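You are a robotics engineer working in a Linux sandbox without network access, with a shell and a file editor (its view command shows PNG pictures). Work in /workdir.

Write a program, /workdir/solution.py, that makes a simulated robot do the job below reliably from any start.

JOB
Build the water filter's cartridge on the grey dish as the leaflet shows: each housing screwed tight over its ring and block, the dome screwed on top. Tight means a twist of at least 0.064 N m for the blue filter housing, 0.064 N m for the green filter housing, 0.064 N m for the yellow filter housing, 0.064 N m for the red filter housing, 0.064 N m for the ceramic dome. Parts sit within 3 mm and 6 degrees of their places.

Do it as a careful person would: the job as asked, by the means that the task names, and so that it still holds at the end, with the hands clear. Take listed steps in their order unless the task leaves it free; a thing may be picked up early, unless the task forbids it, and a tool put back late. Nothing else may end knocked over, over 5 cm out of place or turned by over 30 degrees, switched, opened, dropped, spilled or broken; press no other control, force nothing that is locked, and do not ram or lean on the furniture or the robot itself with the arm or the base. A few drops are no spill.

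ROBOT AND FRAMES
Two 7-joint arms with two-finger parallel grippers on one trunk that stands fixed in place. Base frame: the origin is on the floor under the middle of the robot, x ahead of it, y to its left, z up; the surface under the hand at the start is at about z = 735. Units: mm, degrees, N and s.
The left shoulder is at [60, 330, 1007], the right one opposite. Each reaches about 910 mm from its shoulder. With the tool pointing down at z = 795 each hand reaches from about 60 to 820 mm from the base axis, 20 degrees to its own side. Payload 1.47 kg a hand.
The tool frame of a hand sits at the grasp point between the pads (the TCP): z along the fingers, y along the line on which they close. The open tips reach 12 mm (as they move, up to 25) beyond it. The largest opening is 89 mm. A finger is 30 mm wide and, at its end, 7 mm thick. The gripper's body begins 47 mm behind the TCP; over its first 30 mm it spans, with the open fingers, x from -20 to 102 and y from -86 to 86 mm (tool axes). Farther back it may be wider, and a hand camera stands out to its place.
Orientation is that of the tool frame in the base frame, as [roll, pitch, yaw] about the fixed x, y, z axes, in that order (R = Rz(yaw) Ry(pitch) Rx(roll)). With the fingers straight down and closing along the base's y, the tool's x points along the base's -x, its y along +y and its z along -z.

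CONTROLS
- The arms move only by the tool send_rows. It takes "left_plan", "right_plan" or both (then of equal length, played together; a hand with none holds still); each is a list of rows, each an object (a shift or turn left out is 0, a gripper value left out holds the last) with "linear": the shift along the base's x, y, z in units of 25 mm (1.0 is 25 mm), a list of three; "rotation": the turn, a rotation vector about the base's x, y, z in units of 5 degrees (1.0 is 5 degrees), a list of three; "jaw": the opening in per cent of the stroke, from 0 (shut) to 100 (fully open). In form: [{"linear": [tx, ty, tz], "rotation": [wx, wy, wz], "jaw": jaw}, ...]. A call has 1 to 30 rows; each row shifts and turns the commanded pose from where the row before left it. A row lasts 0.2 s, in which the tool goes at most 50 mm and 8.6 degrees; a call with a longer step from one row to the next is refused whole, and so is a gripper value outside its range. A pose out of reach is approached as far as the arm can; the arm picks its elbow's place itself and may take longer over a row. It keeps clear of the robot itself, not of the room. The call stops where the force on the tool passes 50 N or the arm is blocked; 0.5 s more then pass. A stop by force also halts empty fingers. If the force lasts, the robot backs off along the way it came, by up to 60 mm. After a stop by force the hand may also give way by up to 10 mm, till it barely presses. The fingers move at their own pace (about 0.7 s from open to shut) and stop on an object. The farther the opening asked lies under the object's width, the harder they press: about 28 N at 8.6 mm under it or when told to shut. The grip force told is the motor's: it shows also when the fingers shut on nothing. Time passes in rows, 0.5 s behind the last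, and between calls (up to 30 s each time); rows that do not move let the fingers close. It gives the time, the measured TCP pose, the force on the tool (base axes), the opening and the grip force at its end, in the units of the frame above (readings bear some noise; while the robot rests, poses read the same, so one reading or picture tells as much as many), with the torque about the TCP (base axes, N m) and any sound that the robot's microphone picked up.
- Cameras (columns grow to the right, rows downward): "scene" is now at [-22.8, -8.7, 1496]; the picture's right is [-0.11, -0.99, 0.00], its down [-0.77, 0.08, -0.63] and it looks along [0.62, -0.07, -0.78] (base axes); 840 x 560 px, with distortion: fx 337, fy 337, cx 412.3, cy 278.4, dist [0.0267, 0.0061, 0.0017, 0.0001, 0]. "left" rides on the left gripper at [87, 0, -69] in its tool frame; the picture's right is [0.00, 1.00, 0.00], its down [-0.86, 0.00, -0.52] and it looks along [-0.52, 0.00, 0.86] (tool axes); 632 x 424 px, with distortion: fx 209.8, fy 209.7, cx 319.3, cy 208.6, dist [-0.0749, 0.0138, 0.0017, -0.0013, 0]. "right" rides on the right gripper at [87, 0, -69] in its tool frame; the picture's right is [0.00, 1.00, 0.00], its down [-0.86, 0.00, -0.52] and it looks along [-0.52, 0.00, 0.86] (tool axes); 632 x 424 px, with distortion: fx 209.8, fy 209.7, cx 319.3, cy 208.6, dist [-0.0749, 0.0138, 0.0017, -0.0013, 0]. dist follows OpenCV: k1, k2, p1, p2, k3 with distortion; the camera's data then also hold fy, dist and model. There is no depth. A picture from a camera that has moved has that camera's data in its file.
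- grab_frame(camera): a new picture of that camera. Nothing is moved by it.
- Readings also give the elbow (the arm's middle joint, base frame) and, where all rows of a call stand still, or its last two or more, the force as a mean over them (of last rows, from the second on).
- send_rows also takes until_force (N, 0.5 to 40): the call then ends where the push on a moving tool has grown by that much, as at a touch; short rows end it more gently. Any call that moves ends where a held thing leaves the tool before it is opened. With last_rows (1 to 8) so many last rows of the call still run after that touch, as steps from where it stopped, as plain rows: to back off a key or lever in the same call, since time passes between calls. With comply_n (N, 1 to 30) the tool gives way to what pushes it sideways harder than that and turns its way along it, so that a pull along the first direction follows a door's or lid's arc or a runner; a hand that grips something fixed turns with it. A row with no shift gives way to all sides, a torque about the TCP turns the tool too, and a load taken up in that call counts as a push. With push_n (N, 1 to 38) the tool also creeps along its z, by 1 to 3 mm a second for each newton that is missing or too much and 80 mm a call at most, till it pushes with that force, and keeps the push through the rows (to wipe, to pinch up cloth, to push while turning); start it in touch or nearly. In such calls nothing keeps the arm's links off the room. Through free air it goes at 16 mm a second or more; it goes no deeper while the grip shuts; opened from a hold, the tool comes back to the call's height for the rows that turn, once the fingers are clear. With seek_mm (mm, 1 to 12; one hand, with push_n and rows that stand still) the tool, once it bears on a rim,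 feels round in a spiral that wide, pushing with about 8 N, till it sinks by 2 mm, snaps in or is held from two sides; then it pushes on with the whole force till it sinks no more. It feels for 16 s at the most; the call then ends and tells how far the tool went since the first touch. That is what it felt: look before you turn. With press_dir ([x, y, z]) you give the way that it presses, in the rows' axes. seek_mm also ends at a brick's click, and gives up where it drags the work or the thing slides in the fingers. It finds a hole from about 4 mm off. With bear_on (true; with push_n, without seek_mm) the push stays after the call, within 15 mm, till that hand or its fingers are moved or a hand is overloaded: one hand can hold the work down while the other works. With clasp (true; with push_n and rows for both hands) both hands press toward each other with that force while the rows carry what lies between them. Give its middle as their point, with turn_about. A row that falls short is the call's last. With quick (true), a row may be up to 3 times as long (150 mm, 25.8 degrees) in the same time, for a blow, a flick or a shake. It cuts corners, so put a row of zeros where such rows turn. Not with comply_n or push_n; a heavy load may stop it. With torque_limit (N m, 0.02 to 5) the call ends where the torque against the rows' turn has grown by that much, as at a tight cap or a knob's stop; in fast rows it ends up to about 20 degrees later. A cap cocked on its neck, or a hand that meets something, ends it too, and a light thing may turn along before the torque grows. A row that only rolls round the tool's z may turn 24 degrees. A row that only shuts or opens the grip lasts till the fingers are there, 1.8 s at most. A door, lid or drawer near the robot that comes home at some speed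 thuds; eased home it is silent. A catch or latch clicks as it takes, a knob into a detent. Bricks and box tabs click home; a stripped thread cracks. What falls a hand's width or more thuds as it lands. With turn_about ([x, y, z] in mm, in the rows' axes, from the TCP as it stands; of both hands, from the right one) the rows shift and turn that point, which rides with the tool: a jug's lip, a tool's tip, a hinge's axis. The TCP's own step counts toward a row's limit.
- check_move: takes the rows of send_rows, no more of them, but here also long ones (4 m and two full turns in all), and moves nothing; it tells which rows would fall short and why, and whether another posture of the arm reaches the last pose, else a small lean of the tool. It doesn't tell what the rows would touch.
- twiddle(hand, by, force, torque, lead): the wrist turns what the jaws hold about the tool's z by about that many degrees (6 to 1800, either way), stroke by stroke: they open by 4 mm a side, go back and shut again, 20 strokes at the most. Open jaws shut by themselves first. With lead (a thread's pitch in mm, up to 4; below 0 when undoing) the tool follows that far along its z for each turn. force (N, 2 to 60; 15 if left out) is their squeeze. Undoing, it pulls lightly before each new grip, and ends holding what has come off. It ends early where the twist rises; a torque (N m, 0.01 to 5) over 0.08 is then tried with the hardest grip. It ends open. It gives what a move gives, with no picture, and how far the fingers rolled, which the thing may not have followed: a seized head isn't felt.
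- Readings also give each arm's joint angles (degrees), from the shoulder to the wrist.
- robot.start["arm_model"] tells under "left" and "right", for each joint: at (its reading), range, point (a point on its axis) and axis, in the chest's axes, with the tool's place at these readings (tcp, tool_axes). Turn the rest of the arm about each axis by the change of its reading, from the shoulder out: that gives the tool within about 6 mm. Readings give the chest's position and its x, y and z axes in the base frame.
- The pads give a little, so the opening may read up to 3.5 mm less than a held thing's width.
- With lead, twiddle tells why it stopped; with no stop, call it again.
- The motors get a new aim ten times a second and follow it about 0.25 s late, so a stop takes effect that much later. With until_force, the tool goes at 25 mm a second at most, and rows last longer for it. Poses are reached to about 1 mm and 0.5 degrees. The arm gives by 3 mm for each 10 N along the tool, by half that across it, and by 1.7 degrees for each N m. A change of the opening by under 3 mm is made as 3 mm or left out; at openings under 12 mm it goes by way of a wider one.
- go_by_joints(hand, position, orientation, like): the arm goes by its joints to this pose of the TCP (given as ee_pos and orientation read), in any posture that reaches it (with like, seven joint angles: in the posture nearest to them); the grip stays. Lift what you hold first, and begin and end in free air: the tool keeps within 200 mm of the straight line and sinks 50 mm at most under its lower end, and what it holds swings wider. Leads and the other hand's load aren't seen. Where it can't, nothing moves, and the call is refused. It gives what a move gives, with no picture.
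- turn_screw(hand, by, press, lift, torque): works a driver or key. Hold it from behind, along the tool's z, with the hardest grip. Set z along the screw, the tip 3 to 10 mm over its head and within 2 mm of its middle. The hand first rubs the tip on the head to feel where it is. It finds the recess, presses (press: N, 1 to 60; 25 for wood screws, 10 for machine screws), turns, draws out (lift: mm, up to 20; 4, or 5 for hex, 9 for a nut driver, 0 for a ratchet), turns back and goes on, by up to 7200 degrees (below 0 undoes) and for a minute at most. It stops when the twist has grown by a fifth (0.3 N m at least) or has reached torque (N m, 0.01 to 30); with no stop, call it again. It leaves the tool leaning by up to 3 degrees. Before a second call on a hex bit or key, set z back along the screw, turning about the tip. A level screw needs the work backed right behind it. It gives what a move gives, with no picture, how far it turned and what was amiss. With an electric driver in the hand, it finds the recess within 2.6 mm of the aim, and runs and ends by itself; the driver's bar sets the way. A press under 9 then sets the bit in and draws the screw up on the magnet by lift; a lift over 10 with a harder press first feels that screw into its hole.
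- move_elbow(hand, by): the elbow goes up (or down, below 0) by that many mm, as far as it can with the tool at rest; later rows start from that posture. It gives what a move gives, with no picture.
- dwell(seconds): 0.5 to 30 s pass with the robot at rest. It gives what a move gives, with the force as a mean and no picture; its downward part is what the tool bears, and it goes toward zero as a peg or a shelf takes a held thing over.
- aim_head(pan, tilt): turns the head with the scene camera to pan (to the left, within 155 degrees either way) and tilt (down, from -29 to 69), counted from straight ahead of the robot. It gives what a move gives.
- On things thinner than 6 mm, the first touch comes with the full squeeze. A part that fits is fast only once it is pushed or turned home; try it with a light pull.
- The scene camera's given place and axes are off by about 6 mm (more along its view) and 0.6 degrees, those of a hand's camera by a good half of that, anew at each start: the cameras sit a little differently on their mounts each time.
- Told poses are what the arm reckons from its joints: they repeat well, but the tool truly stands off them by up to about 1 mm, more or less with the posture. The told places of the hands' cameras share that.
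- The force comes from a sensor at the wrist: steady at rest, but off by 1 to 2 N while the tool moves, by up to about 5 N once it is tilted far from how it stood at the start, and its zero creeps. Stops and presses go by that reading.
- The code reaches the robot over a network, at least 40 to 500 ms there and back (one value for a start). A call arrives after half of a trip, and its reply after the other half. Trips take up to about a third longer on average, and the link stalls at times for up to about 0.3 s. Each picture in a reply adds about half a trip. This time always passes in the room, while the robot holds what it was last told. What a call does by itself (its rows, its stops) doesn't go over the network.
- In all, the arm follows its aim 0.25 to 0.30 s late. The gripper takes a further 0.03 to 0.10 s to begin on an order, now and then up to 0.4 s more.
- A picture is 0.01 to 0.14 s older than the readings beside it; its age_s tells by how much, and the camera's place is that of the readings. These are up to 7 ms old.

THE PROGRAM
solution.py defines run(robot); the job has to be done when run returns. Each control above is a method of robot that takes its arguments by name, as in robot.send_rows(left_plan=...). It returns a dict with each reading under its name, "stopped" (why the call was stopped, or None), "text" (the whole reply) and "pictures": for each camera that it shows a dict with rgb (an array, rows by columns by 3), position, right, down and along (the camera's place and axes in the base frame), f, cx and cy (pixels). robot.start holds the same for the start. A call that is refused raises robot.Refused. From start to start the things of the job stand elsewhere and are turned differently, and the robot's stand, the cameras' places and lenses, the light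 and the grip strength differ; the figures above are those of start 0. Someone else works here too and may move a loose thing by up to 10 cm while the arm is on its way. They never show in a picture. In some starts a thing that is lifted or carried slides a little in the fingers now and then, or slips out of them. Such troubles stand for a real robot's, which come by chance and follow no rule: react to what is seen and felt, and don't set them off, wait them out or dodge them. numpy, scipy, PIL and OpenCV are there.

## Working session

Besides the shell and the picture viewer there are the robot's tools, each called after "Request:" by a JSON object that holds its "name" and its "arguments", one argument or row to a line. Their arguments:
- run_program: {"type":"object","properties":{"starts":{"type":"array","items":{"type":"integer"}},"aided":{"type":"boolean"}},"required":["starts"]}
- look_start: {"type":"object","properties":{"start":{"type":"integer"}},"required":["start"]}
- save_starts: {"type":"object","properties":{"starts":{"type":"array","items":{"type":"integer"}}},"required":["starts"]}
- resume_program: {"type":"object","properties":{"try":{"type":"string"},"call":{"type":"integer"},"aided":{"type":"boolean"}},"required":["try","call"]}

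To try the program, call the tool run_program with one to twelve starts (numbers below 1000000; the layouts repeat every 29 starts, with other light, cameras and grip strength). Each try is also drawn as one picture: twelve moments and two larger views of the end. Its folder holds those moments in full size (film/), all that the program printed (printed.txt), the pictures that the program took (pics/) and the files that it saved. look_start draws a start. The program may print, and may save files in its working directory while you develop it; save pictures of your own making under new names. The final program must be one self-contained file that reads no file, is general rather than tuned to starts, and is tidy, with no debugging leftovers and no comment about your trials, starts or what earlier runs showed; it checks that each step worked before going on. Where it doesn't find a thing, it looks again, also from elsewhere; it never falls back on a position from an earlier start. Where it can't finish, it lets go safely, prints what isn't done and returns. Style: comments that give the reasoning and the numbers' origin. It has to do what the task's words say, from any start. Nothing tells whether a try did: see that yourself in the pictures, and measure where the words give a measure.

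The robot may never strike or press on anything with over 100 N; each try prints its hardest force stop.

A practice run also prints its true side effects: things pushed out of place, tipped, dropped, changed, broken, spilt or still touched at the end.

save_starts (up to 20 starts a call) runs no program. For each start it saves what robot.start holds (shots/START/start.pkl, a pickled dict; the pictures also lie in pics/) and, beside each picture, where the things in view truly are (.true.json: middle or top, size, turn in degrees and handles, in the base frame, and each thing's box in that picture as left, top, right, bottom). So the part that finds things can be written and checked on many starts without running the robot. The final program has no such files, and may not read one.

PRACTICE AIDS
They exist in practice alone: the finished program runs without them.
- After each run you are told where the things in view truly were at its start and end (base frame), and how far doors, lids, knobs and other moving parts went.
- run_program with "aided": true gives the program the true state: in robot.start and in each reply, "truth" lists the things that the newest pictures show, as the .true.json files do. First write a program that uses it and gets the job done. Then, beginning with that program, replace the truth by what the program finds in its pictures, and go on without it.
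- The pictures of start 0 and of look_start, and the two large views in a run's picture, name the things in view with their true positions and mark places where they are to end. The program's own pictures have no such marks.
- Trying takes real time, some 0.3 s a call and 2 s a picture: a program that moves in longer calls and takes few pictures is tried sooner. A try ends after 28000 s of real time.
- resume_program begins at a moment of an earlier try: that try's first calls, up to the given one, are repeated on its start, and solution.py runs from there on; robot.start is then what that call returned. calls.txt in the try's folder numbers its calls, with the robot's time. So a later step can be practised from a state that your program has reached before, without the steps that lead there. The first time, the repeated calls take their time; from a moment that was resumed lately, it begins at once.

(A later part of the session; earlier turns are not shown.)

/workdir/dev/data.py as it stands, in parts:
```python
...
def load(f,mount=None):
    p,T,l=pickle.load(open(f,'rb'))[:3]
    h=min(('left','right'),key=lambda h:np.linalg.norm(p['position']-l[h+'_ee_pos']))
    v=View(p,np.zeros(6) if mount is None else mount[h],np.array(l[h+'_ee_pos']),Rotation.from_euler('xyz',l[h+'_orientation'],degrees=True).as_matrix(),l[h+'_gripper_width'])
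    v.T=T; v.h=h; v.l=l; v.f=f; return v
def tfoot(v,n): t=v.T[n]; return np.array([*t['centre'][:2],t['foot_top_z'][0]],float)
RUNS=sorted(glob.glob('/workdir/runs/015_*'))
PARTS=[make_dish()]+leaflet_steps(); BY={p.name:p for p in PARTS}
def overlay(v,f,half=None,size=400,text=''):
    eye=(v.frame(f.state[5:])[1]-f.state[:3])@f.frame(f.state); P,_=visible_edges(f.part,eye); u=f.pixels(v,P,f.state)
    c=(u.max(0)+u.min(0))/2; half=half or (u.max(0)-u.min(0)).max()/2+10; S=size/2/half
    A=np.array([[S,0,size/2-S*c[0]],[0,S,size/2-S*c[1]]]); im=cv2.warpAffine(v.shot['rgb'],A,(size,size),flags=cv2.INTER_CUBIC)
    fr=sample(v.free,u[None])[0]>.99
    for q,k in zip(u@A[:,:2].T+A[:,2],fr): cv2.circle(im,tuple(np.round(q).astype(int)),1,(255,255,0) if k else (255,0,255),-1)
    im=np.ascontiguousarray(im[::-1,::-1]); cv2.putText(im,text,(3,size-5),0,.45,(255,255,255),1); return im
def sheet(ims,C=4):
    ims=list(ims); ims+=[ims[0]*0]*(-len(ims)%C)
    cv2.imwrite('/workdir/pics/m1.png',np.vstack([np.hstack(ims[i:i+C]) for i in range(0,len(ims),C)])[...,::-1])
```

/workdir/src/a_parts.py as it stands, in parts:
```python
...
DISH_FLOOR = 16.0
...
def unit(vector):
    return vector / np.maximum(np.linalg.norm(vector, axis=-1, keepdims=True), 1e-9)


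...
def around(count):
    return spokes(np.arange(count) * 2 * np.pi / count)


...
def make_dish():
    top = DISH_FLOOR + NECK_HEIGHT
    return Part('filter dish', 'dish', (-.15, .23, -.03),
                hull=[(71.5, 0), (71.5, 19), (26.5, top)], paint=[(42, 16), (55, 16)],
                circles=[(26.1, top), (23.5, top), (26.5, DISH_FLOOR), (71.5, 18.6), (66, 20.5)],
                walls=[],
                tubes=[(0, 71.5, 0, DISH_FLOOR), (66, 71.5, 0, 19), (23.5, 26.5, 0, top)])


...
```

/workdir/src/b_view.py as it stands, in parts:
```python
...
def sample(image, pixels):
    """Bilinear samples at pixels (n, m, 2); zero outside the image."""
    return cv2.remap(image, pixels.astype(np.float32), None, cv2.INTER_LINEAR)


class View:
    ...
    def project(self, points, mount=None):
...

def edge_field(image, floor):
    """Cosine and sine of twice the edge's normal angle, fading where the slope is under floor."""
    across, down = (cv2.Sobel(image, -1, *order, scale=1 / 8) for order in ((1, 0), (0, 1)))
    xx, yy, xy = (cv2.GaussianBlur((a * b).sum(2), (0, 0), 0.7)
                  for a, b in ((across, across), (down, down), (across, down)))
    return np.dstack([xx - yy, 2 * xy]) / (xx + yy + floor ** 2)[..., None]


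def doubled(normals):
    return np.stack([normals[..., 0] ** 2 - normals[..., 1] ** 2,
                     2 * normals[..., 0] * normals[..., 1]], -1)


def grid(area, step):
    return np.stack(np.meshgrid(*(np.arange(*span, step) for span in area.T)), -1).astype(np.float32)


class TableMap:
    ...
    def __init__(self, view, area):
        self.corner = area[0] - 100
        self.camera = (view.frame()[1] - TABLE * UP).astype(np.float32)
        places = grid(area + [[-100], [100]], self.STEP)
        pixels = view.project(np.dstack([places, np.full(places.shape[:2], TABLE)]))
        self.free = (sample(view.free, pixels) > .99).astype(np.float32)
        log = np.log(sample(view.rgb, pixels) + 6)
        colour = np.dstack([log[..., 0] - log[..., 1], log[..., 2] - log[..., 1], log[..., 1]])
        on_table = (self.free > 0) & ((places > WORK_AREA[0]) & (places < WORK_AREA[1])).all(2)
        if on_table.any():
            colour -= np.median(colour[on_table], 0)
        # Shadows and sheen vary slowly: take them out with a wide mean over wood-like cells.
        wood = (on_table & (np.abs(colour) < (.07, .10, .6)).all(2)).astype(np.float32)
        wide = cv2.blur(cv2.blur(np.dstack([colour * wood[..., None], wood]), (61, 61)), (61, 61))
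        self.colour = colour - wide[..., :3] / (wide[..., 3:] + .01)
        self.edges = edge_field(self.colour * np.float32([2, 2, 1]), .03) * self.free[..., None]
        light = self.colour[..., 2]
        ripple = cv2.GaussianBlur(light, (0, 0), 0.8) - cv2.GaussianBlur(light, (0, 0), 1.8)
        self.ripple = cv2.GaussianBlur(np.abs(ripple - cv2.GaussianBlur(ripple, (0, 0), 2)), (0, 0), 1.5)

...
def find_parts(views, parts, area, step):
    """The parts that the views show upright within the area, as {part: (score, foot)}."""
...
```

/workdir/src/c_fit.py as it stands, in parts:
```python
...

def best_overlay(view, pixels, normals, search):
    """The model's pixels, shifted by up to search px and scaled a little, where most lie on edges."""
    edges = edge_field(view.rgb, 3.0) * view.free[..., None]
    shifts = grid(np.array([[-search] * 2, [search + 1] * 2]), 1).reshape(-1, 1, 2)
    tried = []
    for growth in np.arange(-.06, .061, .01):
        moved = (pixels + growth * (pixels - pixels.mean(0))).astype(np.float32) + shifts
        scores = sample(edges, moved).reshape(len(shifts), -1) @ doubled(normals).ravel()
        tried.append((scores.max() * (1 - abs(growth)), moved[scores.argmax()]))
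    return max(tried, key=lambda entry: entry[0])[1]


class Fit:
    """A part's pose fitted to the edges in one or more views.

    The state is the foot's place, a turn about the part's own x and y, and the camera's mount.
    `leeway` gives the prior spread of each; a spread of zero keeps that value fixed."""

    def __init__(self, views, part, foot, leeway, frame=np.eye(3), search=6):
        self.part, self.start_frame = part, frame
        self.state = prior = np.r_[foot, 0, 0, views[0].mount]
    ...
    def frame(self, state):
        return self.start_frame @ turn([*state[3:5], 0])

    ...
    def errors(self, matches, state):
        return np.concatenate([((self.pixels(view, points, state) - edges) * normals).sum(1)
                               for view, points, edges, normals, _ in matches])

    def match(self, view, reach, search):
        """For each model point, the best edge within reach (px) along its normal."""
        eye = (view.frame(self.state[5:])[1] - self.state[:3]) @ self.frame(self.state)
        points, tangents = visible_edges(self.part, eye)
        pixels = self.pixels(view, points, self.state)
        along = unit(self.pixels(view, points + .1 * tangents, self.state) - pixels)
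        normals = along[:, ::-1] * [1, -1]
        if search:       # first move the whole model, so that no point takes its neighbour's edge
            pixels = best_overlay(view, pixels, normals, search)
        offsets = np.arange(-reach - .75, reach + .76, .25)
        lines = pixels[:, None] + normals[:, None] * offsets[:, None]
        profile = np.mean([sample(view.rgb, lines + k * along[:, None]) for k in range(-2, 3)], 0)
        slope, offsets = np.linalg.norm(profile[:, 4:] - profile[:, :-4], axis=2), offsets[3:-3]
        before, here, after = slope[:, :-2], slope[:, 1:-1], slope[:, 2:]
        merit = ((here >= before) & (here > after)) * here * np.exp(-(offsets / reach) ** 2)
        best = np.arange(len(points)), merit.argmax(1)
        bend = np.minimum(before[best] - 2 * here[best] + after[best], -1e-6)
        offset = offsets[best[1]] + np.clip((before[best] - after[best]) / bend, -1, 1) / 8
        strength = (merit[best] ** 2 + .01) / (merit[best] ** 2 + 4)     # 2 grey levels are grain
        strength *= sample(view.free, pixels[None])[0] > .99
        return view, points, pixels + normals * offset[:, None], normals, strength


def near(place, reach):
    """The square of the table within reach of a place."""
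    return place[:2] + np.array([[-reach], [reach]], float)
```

View /workdir/pics/m1.png

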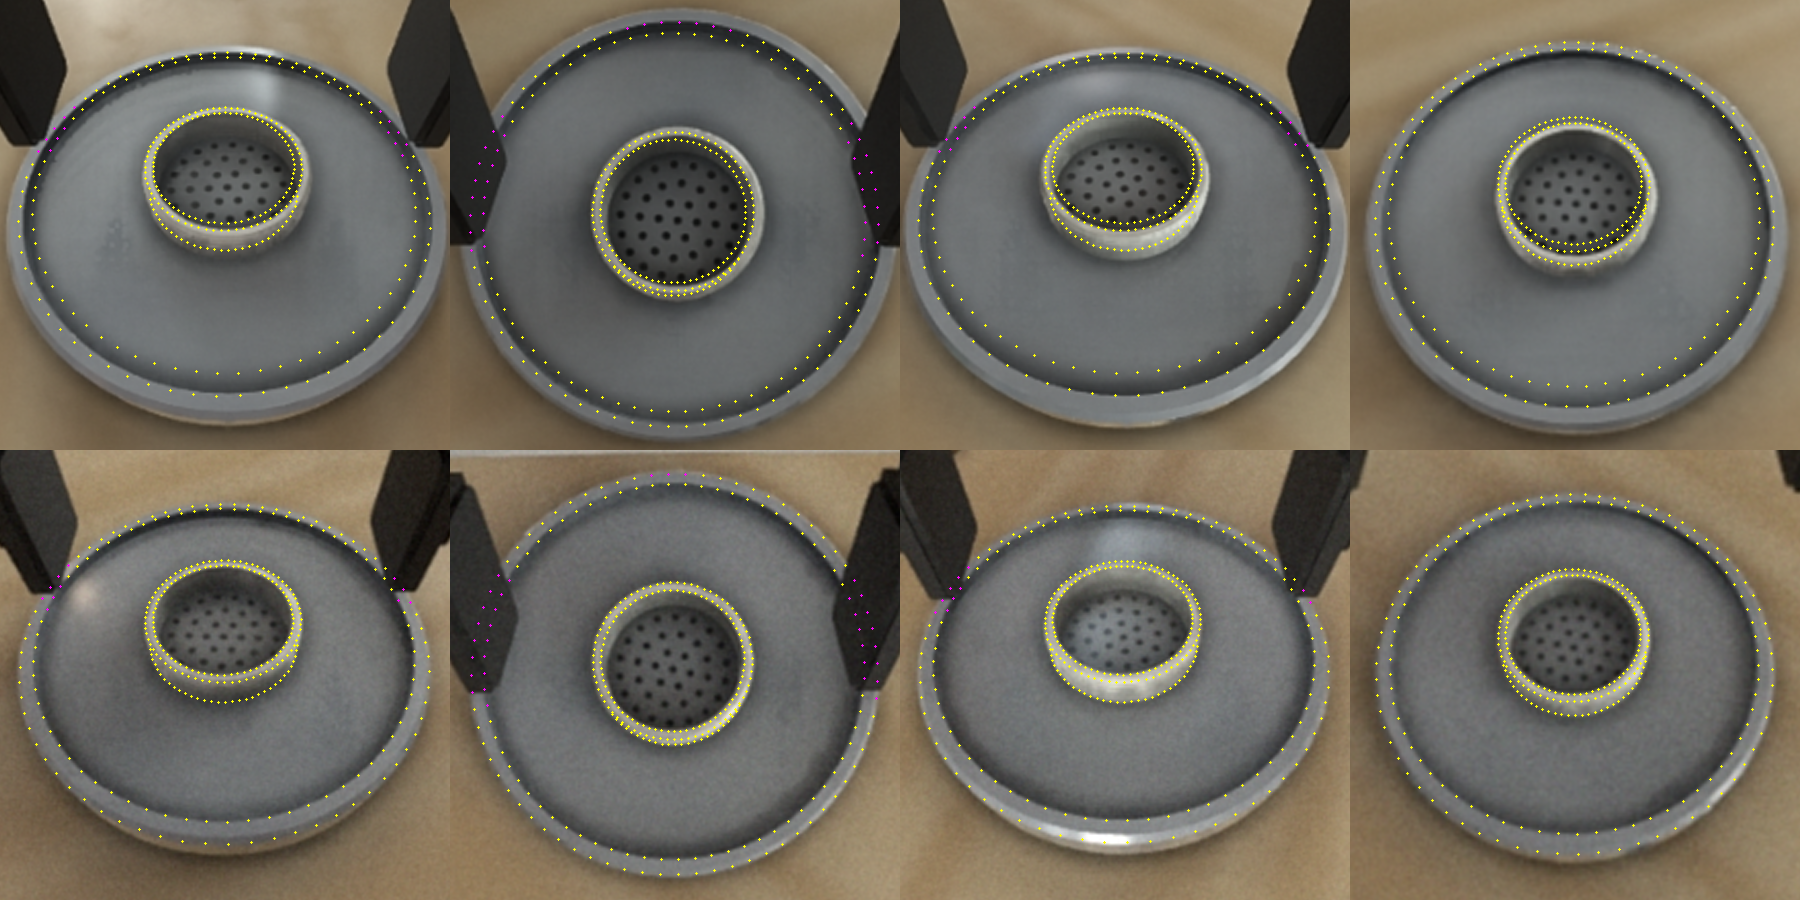

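```bash
cd /workdir && sed -i 's/for growth in np.arange(-.06, .061, .01):/for growth in np.arange(-int(.7 * search), int(.7 * search) + 1) \/ 100:/; s/(1 - abs(growth))/(1 - abs(growth) \/ 2)/' src/c_fit.py && cat > dev/s3.py <<'E'
exec(open('dev/data.py').read())
from scipy.optimize import least_squares
dish=PARTS[0]; M={}; ims=[]
for d in RUNS:
    M[d]={}
    for h in ('left','right'):
        t=time.time(); V=[load(f) for f in sorted(glob.glob(d+f'/cal_{h}*'))]
        c=tfoot(V[-1],dish.name)
        V=[v for v in V if np.linalg.norm(tfoot(v,dish.name)-c)<1.5]
        F=find_parts(V[-1:],[dish],near(c,120),2)[dish]
        f=Fit(V,dish,F[1],[20,20,0,0,0,4,4,8,.5,.5,.5],search=25); M[d][h]=f.mount
        mt=[f.match(v,2,0) for v in V]; w=np.sqrt(np.concatenate([m[-1] for m in mt])); S=[dict(v.shot) for v in V]
        def res(x):
            for v,s in zip(V,S): v.shot=dict(s,f=s['f']*(1+x[10]/100),fy=s['fy']*(1+x[10]/100),cx=s['cx']+x[11],cy=s['cy']+x[12])
            return f.errors(mt,f.state+np.r_[x[:2],0,0,0,x[4:10]])*w
        r=least_squares(res,np.zeros(13),loss='cauchy',f_scale=.4); c0=np.median(np.abs(res(r.x))[w>.5]); c1=np.median(np.abs(res(0*r.x))[w>.5])
        sd=np.array([Fit([load(v.f,M[d])],dish,f.foot,[9,9,9]).foot-f.foot for v in V]).std(0)
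        print(d[-3:],h[0],len(V),f.mount,f'{f.support:.2f}',sd,r.x[[6,10,11,12]],f'{c1:.2f}>{c0:.2f}')
        if sd[:2].max()>.3: ims+=[overlay(v,f,size=330,text=v.f[-20:]) for v in V]
pickle.dump(M,open('dev/mounts.pkl','wb')); sheet(ims)
E
python3 dev/s3.py
```

```text
rt0 l 4 [ 1.97  4.04 -1.52 -0.05  0.38 -0.46] 0.65 [ 0.08  0.12  0.12] [-0.66  0.44 -1.24 -0.81] 0.41>0.40
rt0 r 4 [ 0.98  2.22  2.17 -0.22 -0.78  0.95] 0.61 [ 0.21  0.65  0.27] [-0.63  0.56 -3.47 -0.90] 0.53>0.46
101 l 4 [ 3.17 -3.92 -5.96  0.28  0.02 -0.15] 0.65 [ 0.21  0.11  0.10] [-0.69  0.50  2.04  0.58] 0.50>0.50
101 r 4 [-0.96 -3.87 -1.55 -0.05 -0.19 -0.04] 0.69 [ 0.09  0.10  0.05] [-1.96  1.33 -0.39  0.79] 0.41>0.40
112 l 4 [ 2.20  2.56 -2.93 -0.06  0.10 -0.03] 0.69 [ 0.17  0.11  0.27] [-1.66  1.04 -1.10 -2.10] 0.45>0.42
112 r 4 [ 1.30 -0.53 -0.93 -0.02 -0.23 -0.02] 0.73 [ 0.11  0.11  0.27] [-2.83  1.39 -1.04 -4.53] 0.43>0.38
t13 l 4 [-1.49  1.05 -0.40  0.07 -0.16 -0.07] 0.76 [ 0.08  0.06  0.09] [-1.45  0.82 -0.48 -1.33] 0.36>0.35
t13 r 4 [  0.34   1.05 -11.25  -0.10   0.17  -0.01] 0.70 [ 0.04  0.05  0.10] [-1.06  0.58 -2.12 -1.19] 0.42>0.40
t14 l 4 [ 0.78 -1.97 -1.73  1.07  0.05  0.10] 0.41 [ 0.38  0.30  2.12] [ 5.43 -3.61 -2.87 -5.44] 0.80>0.67
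t14 r 4 [-2.23 -2.88 -8.46  0.30 -0.22 -0.38] 0.67 [ 0.10  0.11  0.27] [-1.34  0.70 -2.57 -3.05] 0.45>0.40
t17 l 4 [-1.21  1.54 -4.51 -0.09 -0.35 -0.23] 0.69 [ 0.13  0.12  0.40] [-1.75  1.11 -1.84 -0.92] 0.45>0.43
t17 r 4 [-1.50  0.60  2.76 -0.16 -0.10 -0.01] 0.67 [ 0.04  0.07  0.06] [-1.09  0.74 -1.46  0.63] 0.45>0.43
t19 l 4 [-1.56  0.75 -2.18  0.13 -0.27 -0.24] 0.66 [ 0.16  0.17  0.20] [-0.82  0.53 -2.82 -0.67] 0.47>0.46
t19 r 4 [-0.26  0.07 -0.04  0.19 -0.01  0.11] 0.68 [ 0.06  0.08  0.15] [-2.17  1.44 -1.58 -0.30] 0.42>0.38
t23 l 4 [ 1.05  1.09 -1.42  0.19  0.15 -0.08] 0.70 [ 0.70  1.52  0.29] [ 1.01 -0.95 -0.82 -3.83] 0.37>0.34
t23 r 4 [  2.02  -0.65 -10.77   0.08  -0.52   0.19] 0.71 [ 0.07  0.03  0.25] [-1.36  0.81 -0.89 -1.43] 0.39>0.39
rt4 l 4 [-0.86 -4.31 -3.35  0.23  0.31  0.26] 0.62 [ 0.32  0.28  0.32] [-0.58  0.33 -0.95 -3.31] 0.56>0.53
rt4 r 4 [-2.84  4.20 -0.99 -0.11  0.22  0.14] 0.67 [ 0.17  0.10  0.19] [-1.92  1.20 -1.43 -0.50] 0.44>0.43
rt8 l 4 [-1.93 -4.69 -0.51  0.31  0.04  0.03] 0.65 [ 0.05  0.10  0.25] [-0.57  0.40 -0.54 -0.75] 0.47>0.46
rt8 r 4 [-3.20 -0.23 -3.45  0.05  0.09 -0.20] 0.64 [ 0.16  0.15  0.27] [-2.66  1.70 -2.80 -0.37] 0.46>0.42
```

View /workdir/pics/m1.png

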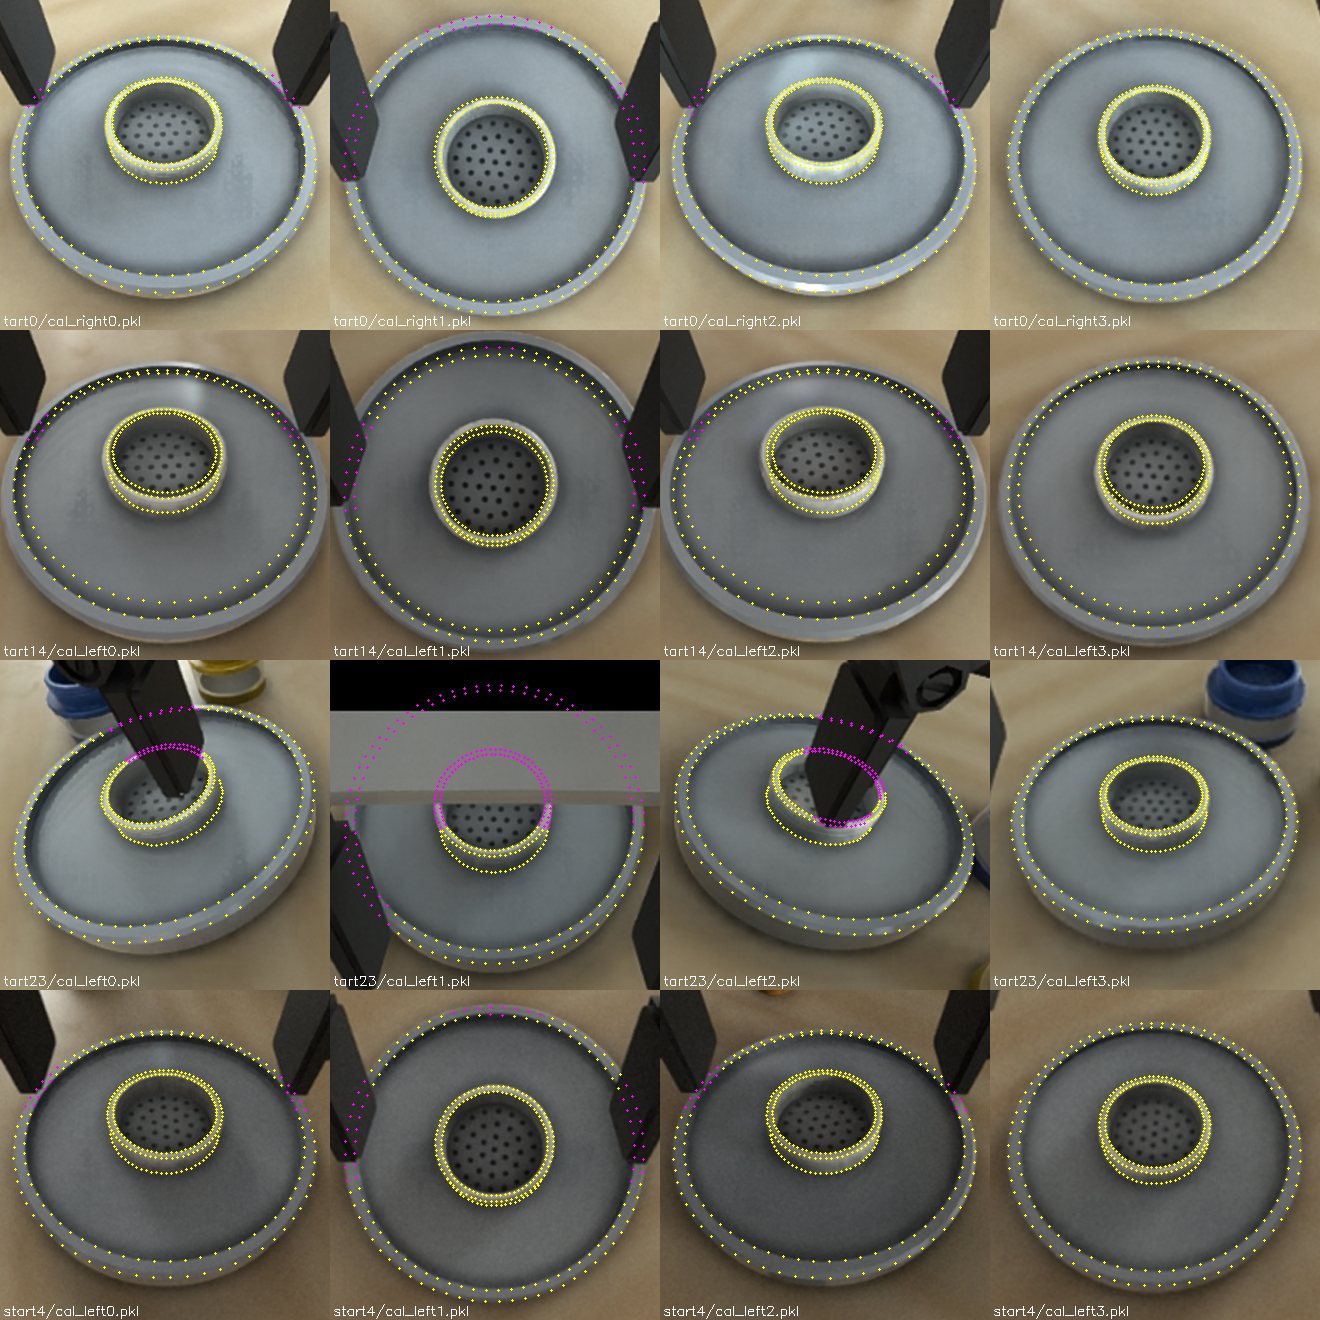

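```bash
cd /workdir && python3 - <<'E'
f='src/c_fit.py'; s=open(f).read()
a=s.index("def best_overlay"); b=s.index("class Fit:")
s=s[:a]+'''def best_overlay(view, overlays, normals, search):
    """Of these sets of pixels, each shifted by up to search px, the one that lies best on edges."""
    edges = edge_field(view.rgb, 3.0) * view.free[..., None]
    shifts = grid(np.array([[-search] * 2, [search + 1] * 2]), 1).reshape(-1, 1, 2)
    tried = []
    for pixels in overlays:
        moved = pixels.astype(np.float32) + shifts
        scores = sample(edges, moved).reshape(len(shifts), -1) @ doubled(normals).ravel()
        tried.append((scores.max(), moved[scores.argmax()].copy()))
    return max(tried, key=lambda entry: entry[0])[1]


'''+s[b:]
s=s.replace("            pixels = best_overlay(view, pixels, normals, search)\n","""            nearer = np.arange(-int(.7 * search), int(.7 * search) + 1) / 100
            overlays = [self.pixels(view, points + share * (eye - points.mean(0)), self.state)
                        for share in nearer]
            pixels = best_overlay(view, overlays, normals, search)
""")
open(f,'w').write(s)
E
cat > dev/s4.py <<'E'
exec(open('dev/data.py').read())
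import copy
def bundle(groups,key,nc,free,sig,zfix=None):
    """groups: list of (Fit, views); linear LSQ for (dr,dz) of each circle and dr of each wall"""
    N=2*nc+len(groups)*len(free); H=np.zeros((N,N)); g=np.zeros(N); st=np.zeros((nc,3))
    for gi,(f,V) in enumerate(groups):
        full=f.part; o=2*nc+gi*len(free); H[range(o,o+len(free)),range(o,o+len(free))]+=1/np.array(sig)**2
        for k in range(nc):
            p=copy.copy(full); n0=len(full.circles); p.circles=full.circles[k:k+1]; p.walls=[full.walls[k-n0]] if k>=n0 else []; f.part=p
            for v in V:
                try: m=f.match(v,2,0)
                except Exception: continue
                e=f.errors([m],f.state); J=np.zeros((len(e),N)); P=m[1]
                for j,dv in enumerate((unit(P*[1,1,0]),UP)): J[:,2*k+j]=(f.errors([(v,P+.01*dv,*m[2:])],f.state)-e)*100
                for j,i in enumerate(free): J[:,o+j]=(f.errors([m],f.state+.01*np.eye(11)[i])-e)*100
                w=.4*m[-1]/(1+(e/.5)**2); H+=J.T*w@J; g+=J.T*w@e; ok=m[-1]>0; st[k]+=ok.sum(),m[-1].sum(),(m[-1]*np.exp(-e*e)).sum()
        f.part=full
    H[range(2*nc),range(2*nc)]+=1
    if zfix is not None: H[2*zfix+1,2*zfix+1]+=1e6
    x=-np.linalg.solve(H,g); return x[:2*nc].reshape(-1,2),st
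if __name__=='__main__' and len(sys.argv)>1:
  dish=PARTS[0]; M={}; G=[]
  for d in RUNS:
    for h in ('left','right'):
        V=[load(f) for f in sorted(glob.glob(d+f'/cal_{h}*'))]; c=tfoot(V[-1],dish.name)
        V=[v for v in V if np.linalg.norm(tfoot(v,dish.name)-c)<1.5]
        G.append((Fit(V,dish,find_parts(V[-1:],[dish],near(c,120),2)[dish][1],[20,20,0,0,0,4,4,8,.4,.4,.4],search=25),V))
  print(np.array([f.support for f,V in G]))
  dish.circles+=[(70,21),(71.5,.5),(23.3,16)]
  for it in range(8):
    for f,V in G:
        for v in V: v.mount=f.mount*([1,1,1,.7,.7,.7])
    G=[(Fit(V,dish,f.foot,[20,20,0,0,0,4,4,8,.3,.3,.3],search=0),V) for f,V in G]
    x,st=bundle(G,None,len(dish.circles),[0,1,5,6,7,8,9,10],[20,20,9,9,9,.3,.3,.3],0)
    dish.circles=[tuple(c) for c in np.array(dish.circles)+x*1.3]
  print(np.c_[dish.circles,x,st[:,0],st[:,1:]/st[:,:1]])
  for f,V in G: M.setdefault(V[0].f.rsplit('/',1)[0],{})[V[0].h]=f.mount
  print(np.mean([f.mount for f,V in G],0),np.std([f.mount for f,V in G],0))
  pickle.dump(M,open('dev/mounts.pkl','wb'))
E
time python3 dev/s4.py 1
```

```text
[ 0.45  0.61  0.65  0.41  0.69  0.74  0.76  0.70  0.68  0.67  0.69  0.67  0.66  0.67  0.70  0.71  0.60  0.67  0.44  0.37]
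[[  25.64   28.00   -0.01   -0.00 5622.00    0.92    0.62]
 [  23.08   27.62    0.00   -0.02 5612.00    0.96    0.84]
 [  26.36   16.08    0.01   -0.00 2220.00    0.87    0.74]
 [  71.66   18.94    0.01   -0.02 4929.00    0.92    0.72]
 [  65.59   20.62    0.01   -0.02 5144.00    0.96    0.84]
 [  69.82   21.05    0.01   -0.02 4921.00    0.93    0.63]
 [  71.75    4.16    0.01    0.00  946.00    0.91    0.80]
 [  23.15   16.25    0.00   -0.02 3468.00    0.84    0.67]]
[-0.91 -0.05 -3.06 -0.00 -0.24  0.00] [ 2.31  2.77  5.58  0.22  0.39  0.34]
real	1m22.981s
user	2m14.577s
sys	0m2.166s
```

```bash
cd /workdir && python3 - <<'E'
f='src/c_fit.py'; s=open(f).read()
s=s.replace("""    edges = edge_field(view.rgb, 3.0) * view.free[..., None]
""","""    edges = edge_field(view.rgb, 3.0, 2.0)
    edges = (edges - .7 * cv2.GaussianBlur(edges, (0, 0), 2.5)) * view.free[..., None]   # not shading
""")
open(f,'w').write(s)
f='src/b_view.py'; s=open(f).read()
a=s.index("def edge_field"); b=s.index("def doubled")
s=s[:a]+'''def edge_field(image, floor, surround):
    """Cosine and sine of twice the edge's normal angle, scaled by the slopes within surround (px)
    and fading where these are under floor."""
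    across, down = (cv2.Sobel(image, -1, *order, scale=1 / 8) for order in ((1, 0), (0, 1)))
    xx, yy, xy = (cv2.GaussianBlur((a * b).sum(2), (0, 0), 0.6)
                  for a, b in ((across, across), (down, down), (across, down)))
    energy = cv2.GaussianBlur(xx + yy, (0, 0), surround) + floor ** 2
    return np.dstack([xx - yy, 2 * xy]) / energy[..., None]


'''+s[b:]
s=s.replace("[2, 2, 1]), .03)","[2, 2, 1]), .03, .4)")
open(f,'w').write(s)
f='src/a_parts.py'; s=open(f).read()
s=s.replace("circles=[(26.1, top), (23.5, top), (26.5, DISH_FLOOR), (71.5, 18.6), (66, 20.5)],","circles=[(25.8, 27.9), (23.1, 27.6), (26.4, 16.1), (71.7, 18.9), (65.6, 20.6),\n                         (71.7, 4.1)],")
s=s.replace("tubes=[(0, 71.5, 0, DISH_FLOOR), (66, 71.5, 0, 19), (23.5, 26.5, 0, top)]","tubes=[(0, 71.7, 0, DISH_FLOOR), (65.6, 70, 0, 20.8), (23.1, 25.8, 0, 27.8)]")
open(f,'w').write(s)
E
cat > dev/s3.py <<'E'
exec(open('dev/data.py').read())
dish=PARTS[0]; M={}; o=[]
for d in RUNS:
    M[d]={}
    for h in ('left','right'):
        t=time.time(); V=[load(f) for f in sorted(glob.glob(d+f'/cal_{h}*'))]
        c=tfoot(V[-1],dish.name)
        V=[v for v in V if np.linalg.norm(tfoot(v,dish.name)-c)<1.5]
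        F=find_parts(V[-1:],[dish],near(c,120),2)[dish]
        f=Fit(V,dish,F[1],[20,20,0,0,0,4,4,8,.3,.3,.3],search=25); M[d][h]=f.mount
        o.append(np.r_[f.support,np.array([Fit([load(v.f,M[d])],dish,f.foot,[9,9,9]).foot-f.foot for v in V]).std(0),f.mount])
pickle.dump(M,open('dev/mounts.pkl','wb')); print(np.array(o).T)
E
python3 dev/s3.py
```

```text
[[  0.77   0.71   0.79   0.80   0.81   0.83   0.84   0.81   0.81   0.80   0.80   0.80   0.78   0.81   0.80   0.82   0.73   0.79   0.78   0.75]
 [  0.10   0.19   0.18   0.15   0.14   0.07   0.07   0.07   0.04   0.09   0.12   0.07   0.17   0.06   0.14   0.08   0.28   0.13   0.06   0.17]
 [  0.13   0.90   0.03   0.12   0.04   0.08   0.05   0.03   0.05   0.09   0.08   0.04   0.13   0.07   0.14   0.05   0.27   0.09   0.08   0.11]
 [  0.19   0.29   0.18   0.03   0.09   0.24   0.07   0.03   0.10   0.28   0.21   0.07   0.24   0.16   0.16   0.10   0.18   0.09   0.15   0.20]
 [  1.71   1.96   3.36  -1.03   2.15   1.43  -1.55   0.25  -0.27  -2.27  -1.35  -1.43  -1.83  -0.51   1.02   2.40  -0.89  -3.07  -2.05  -3.31]
 [  4.21   1.41  -3.90  -3.82   2.72  -0.77   0.71   1.02   1.93  -2.81   1.65   0.58   0.95   0.20   1.61  -0.63  -3.99   4.04  -4.28  -0.15]
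 [ -0.71   3.22  -5.26  -0.59  -2.24  -0.18   0.43 -10.39   9.51  -7.67  -3.70   3.46  -1.39   0.74  -1.08 -10.12  -2.74  -0.30   0.24  -2.54]
 [ -0.10   0.01   0.31  -0.08  -0.12   0.08   0.22  -0.08  -0.02   0.27  -0.13  -0.13   0.06   0.14   0.01   0.10   0.14  -0.04   0.16   0.03]
 [  0.28  -0.43   0.08  -0.19   0.08  -0.18  -0.20   0.15  -0.22  -0.23  -0.41  -0.07  -0.36  -0.09   0.14  -0.37   0.28   0.18  -0.02   0.05]
 [ -0.32  -0.14  -0.12  -0.00  -0.04  -0.03  -0.04  -0.03   0.17  -0.35  -0.17  -0.06  -0.17   0.07  -0.02   0.05   0.15   0.18   0.07  -0.09]]
```

```bash
cd /workdir && cat > dev/s5.py <<'E'
exec(open('dev/s4.py').read())
M=pickle.load(open('dev/mounts.pkl','rb')); G={}; ims=[]; E={}
for d in RUNS:
    A=[load(f,M[d]) for f in sorted(glob.glob(d+'/look*')+glob.glob(d+'/cal*'))]
    for p in PARTS[1:]:
      for h in M[d]:
        V=[]
        for v in A:
            c=tfoot(v,p.name); q=c+UP*10
            if v.h==h and np.linalg.norm(q-v.frame()[1])<250 and sample(v.free,v.project(q+around(12)*p.radius)[None]).min()>.99: V.append(v)
        if len(V)<2: continue
        c=tfoot(V[-1],p.name); V=[v for v in V if np.linalg.norm(tfoot(v,p.name)-c)<1]
        f=Fit(V,p,c,[3,3]); G.setdefault(p.kind,[]).append((f,V))
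        for v in V:
            if p.name.replace(' ','_') in v.f:
                F=find_parts([v],[p],near(c,60),2)[p]
                g=Fit([v],p,F[1],[3,3]); g2=Fit([v],p,F[1],[9,9,9,9,9]); E.setdefault(p.name if p.kind=='block' else p.kind,[]).append(np.r_[F[0],g.support,np.linalg.norm(g.foot-f.foot),np.linalg.norm(g.foot-c),np.linalg.norm(g2.foot-f.foot),np.hypot(*g2.state[3:5])])
for k,e in E.items(): print(f'{k[:8]:8s}',len(e),np.min(e,0)[:2],np.median(e,0),np.max(e,0)[2:])
for k,g in G.items():
    p=g[0][0].part; x,st=bundle(g,None,len(p.circles)+len(p.walls),[0,1],[3,3])
    print(p.name,p.circles); print(np.c_[x,st[:,0],st[:,1:]/st[:,:1]])
    for f,V in g[:2]: ims.append(overlay(min(V,key=lambda v:np.linalg.norm(f.foot-v.frame()[1])),f,size=330))
sheet(ims)
E
time python3 dev/s5.py
```

```text
Traceback (most recent call last):
  File "/workdir/dev/s5.py", line 4, in <module>
    A=[load(f,M[d]) for f in sorted(glob.glob(d+'/look*')+glob.glob(d+'/cal*'))]
       ~~~~^^^^^^^^
  File "<string>", line 5, in load
_pickle.UnpicklingError: could not find MARK

real	0m0.428s
user	0m0.542s
sys	0m0.069s
```

View /workdir/pics/m1.png

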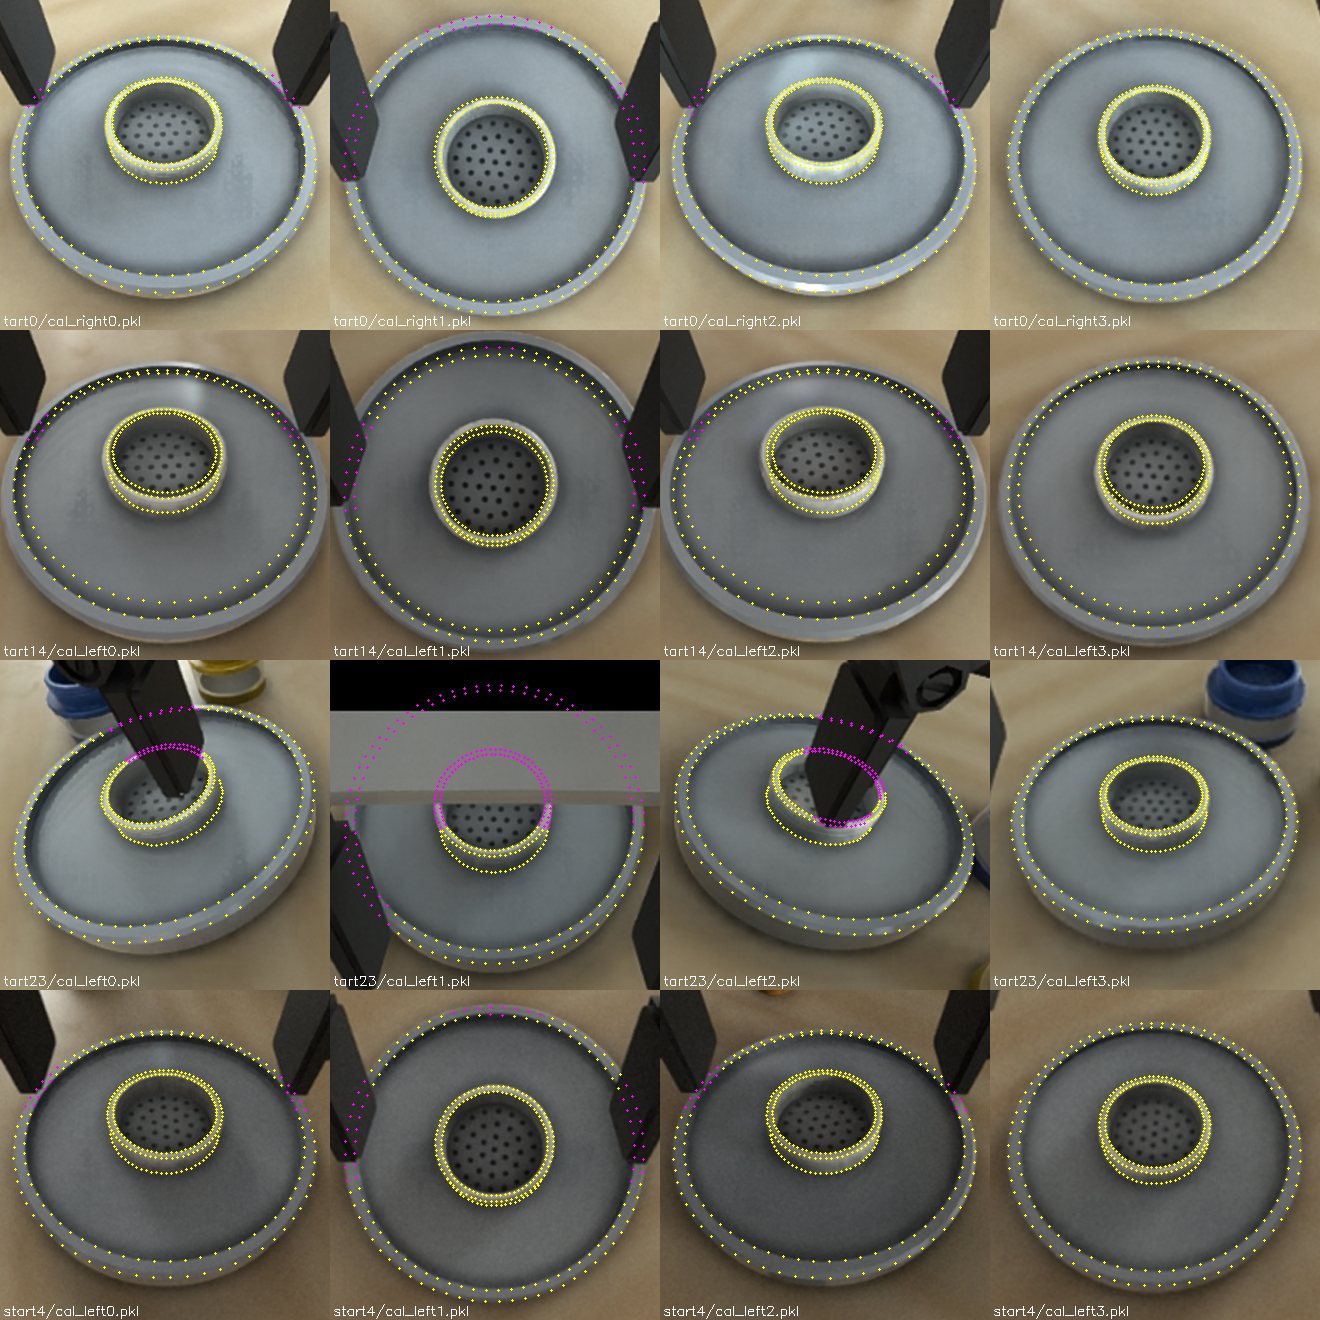

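```bash
cd /workdir && sed -i "s#/cal\*'#/cal_*'#" dev/s5.py && time python3 dev/s5.py
```

```text
mineral  8 [ 0.39  0.45] [ 0.42  0.53  1.06  1.14  2.38  1.74] [ 2.34  4.82  3.39  4.22]
coral sa 4 [ 0.75  0.56] [ 0.76  0.67  0.49  1.19  2.08  1.97] [  0.95   1.40   5.46  13.28]
carbon b 7 [ 0.80  0.60] [ 0.83  0.62  0.36  0.78  2.17  2.80] [ 0.83  1.70  2.87  4.13]
ring     8 [ 0.51  0.73] [ 0.76  0.78  0.29  0.53  0.57  3.05] [ 0.96  1.41  1.00  5.53]
housing  4 [ 0.50  0.50] [ 0.54  0.54  0.32  0.41  3.10  1.88] [ 0.68  0.74  3.39  2.01]
resin bl 4 [ 0.78  0.55] [ 0.81  0.61  0.88  1.43  3.48  3.13] [ 1.84  2.17  5.93  3.93]
dome     3 [ 0.52  0.66] [ 0.55  0.67  0.25  0.55  1.29  2.66] [ 0.32  1.57  1.48  4.25]
mineral stone block [(22.2, 0.3), (22.2, 24.7)]
[[   0.07    0.20 2789.00    0.91    0.59]
 [  -0.01   -0.24 5826.00    0.87    0.48]
 [  -0.02   -0.00 3357.00    0.94    0.73]]
blue filter housing [(23.6, 38.0), (21.0, 38.0), (30.0, 26.0), (30.0, 21.5), (30.0, 7), (30.0, 0)]
[[  -0.17   -0.10 1723.00    0.72    0.32]
 [  -0.11   -0.20 1742.00    0.97    0.61]
 [  -0.20   -0.10 1290.00    0.92    0.45]
 [  -0.06   -0.02  844.00    0.98    0.76]
 [  -0.05   -0.58  842.00    0.97    0.68]
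 [  -0.07   -0.28  841.00    0.96    0.76]
 [  -0.09   -0.00 1197.00    0.94    0.65]]
green sealing ring [(28.0, 0.5), (28.0, 4.5), (24.5, 0.5), (24.5, 4.5)]
[[   0.04   -0.24 1080.00    0.97    0.68]
 [   0.03    0.02 2448.00    0.95    0.69]
 [   0.03   -0.02 1633.00    0.94    0.65]
 [  -0.05   -0.33 2448.00    0.95    0.61]]
ceramic dome [(21, 0), (21, 12.5)]
[[ -0.03   0.04 274.00   0.92   0.75]
 [ -0.06   0.02 326.00   0.94   0.60]
 [ -0.01   0.00 171.00   0.98   0.75]
 [  0.05   0.18 360.00   0.95   0.73]]
real	0m12.085s
user	0m11.764s
sys	0m0.485s
```

View /workdir/pics/m1.png

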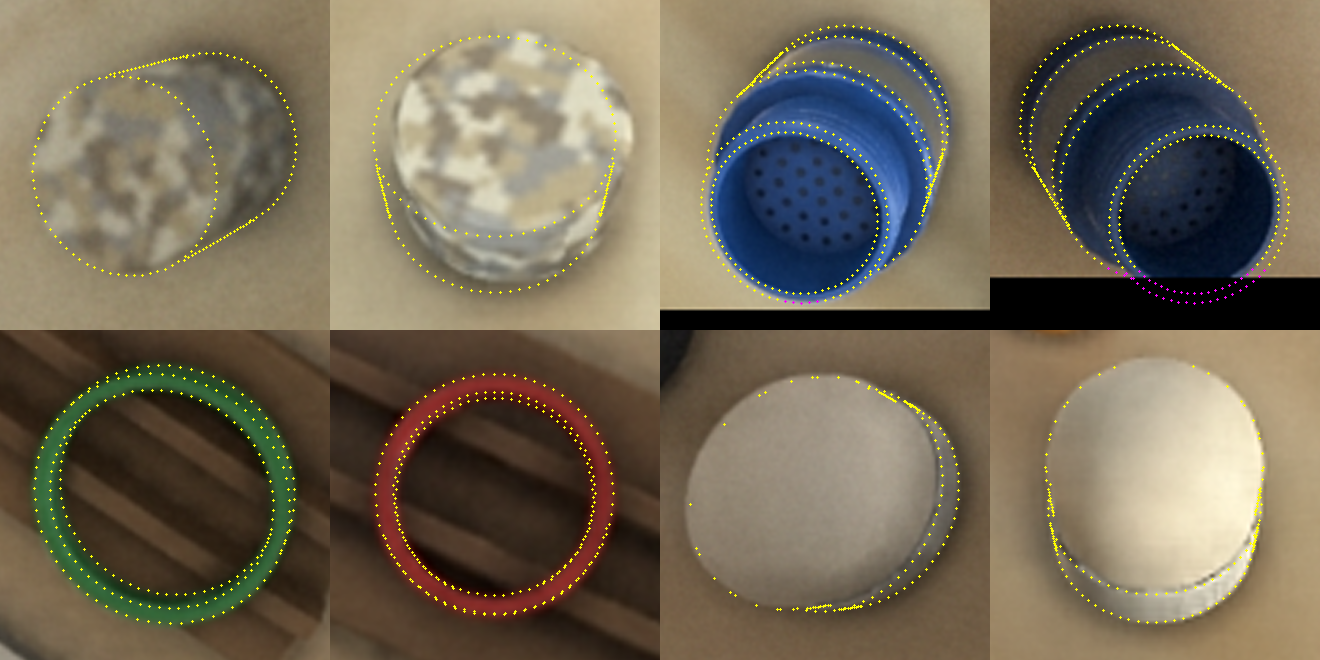

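```bash
cd /workdir && cat > dev/s6.py <<'E'
exec(open('dev/data.py').read())
M=pickle.load(open('dev/mounts.pkl','rb')); ims=[]; E={}
for d in RUNS:
    for f in sorted(glob.glob(d+'/look*')):
        v=load(f,M[d]); p=BY[f.split('look_')[1][:-4].replace('_',' ')]; c=tfoot(v,p.name)
        F=find_parts([v],[p],near(c,60),2).get(p)
        if F is None: print('miss',f); continue
        g=Fit([v],p,F[1],[3,3]); g2=Fit([v],p,F[1],[9,9,9,9,9]); R=Rotation.from_euler('xyz',v.l[v.h+'_orientation'],degrees=True).as_matrix(); x=unit(R[:,0]*[1,1,0]); y=R[:,1]
        E.setdefault(p.name if p.kind=='block' else p.kind,[]).append((np.r_[g.support,(F[1]-c)@x,(g.foot-c)@x,(g.foot-c)@y,(g2.foot-c)[2],np.degrees(g2.axis@x),np.degrees(g2.axis@y)],v,g2))
for k,e in E.items():
    a=np.array([x[0] for x in e]); print(f'{k[:8]:8s}',len(e),a.mean(0),a.std(0))
    for i in np.argsort(-np.abs(a[:,4]))[[0,len(a)//2]]: ims.append(overlay(*e[i][1:],size=300,text=str(a[i,[0,4,5]])))
sheet(ims,5)
E
python3 dev/s6.py
```

```text
carbon b 10 [ 0.65  2.12  0.82 -0.05 -1.73  0.96 -0.00] [ 0.04  0.85  0.72  0.47  0.43  2.43  0.33]
dome     8 [ 0.66 -0.48  0.05  0.04  1.43  2.28 -0.29] [ 0.04  0.84  0.79  0.41  0.79  2.06  0.31]
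ring     16 [ 0.78  0.33  0.06  0.03 -0.30  2.69  1.62] [ 0.02  0.70  0.46  0.54  0.35  0.90  0.81]
mineral  10 [ 0.54  1.36  0.86  0.42 -2.07  0.60 -0.95] [ 0.06  0.99  1.10  1.11  0.94  1.47  1.62]
coral sa 7 [ 0.65  1.63  0.78  0.19 -0.91  3.04 -0.87] [ 0.06  0.70  0.57  0.69  0.95  3.53  2.14]
housing  11 [ 0.54  1.97 -0.30 -0.25 -3.11 -1.48 -0.06] [ 0.04  1.01  0.49  0.42  1.12  0.84  0.33]
resin bl 4 [ 0.61  1.69  1.34 -0.46 -3.41 -0.92  0.35] [ 0.04  1.02  0.52  0.32  1.35  3.00  0.57]
```

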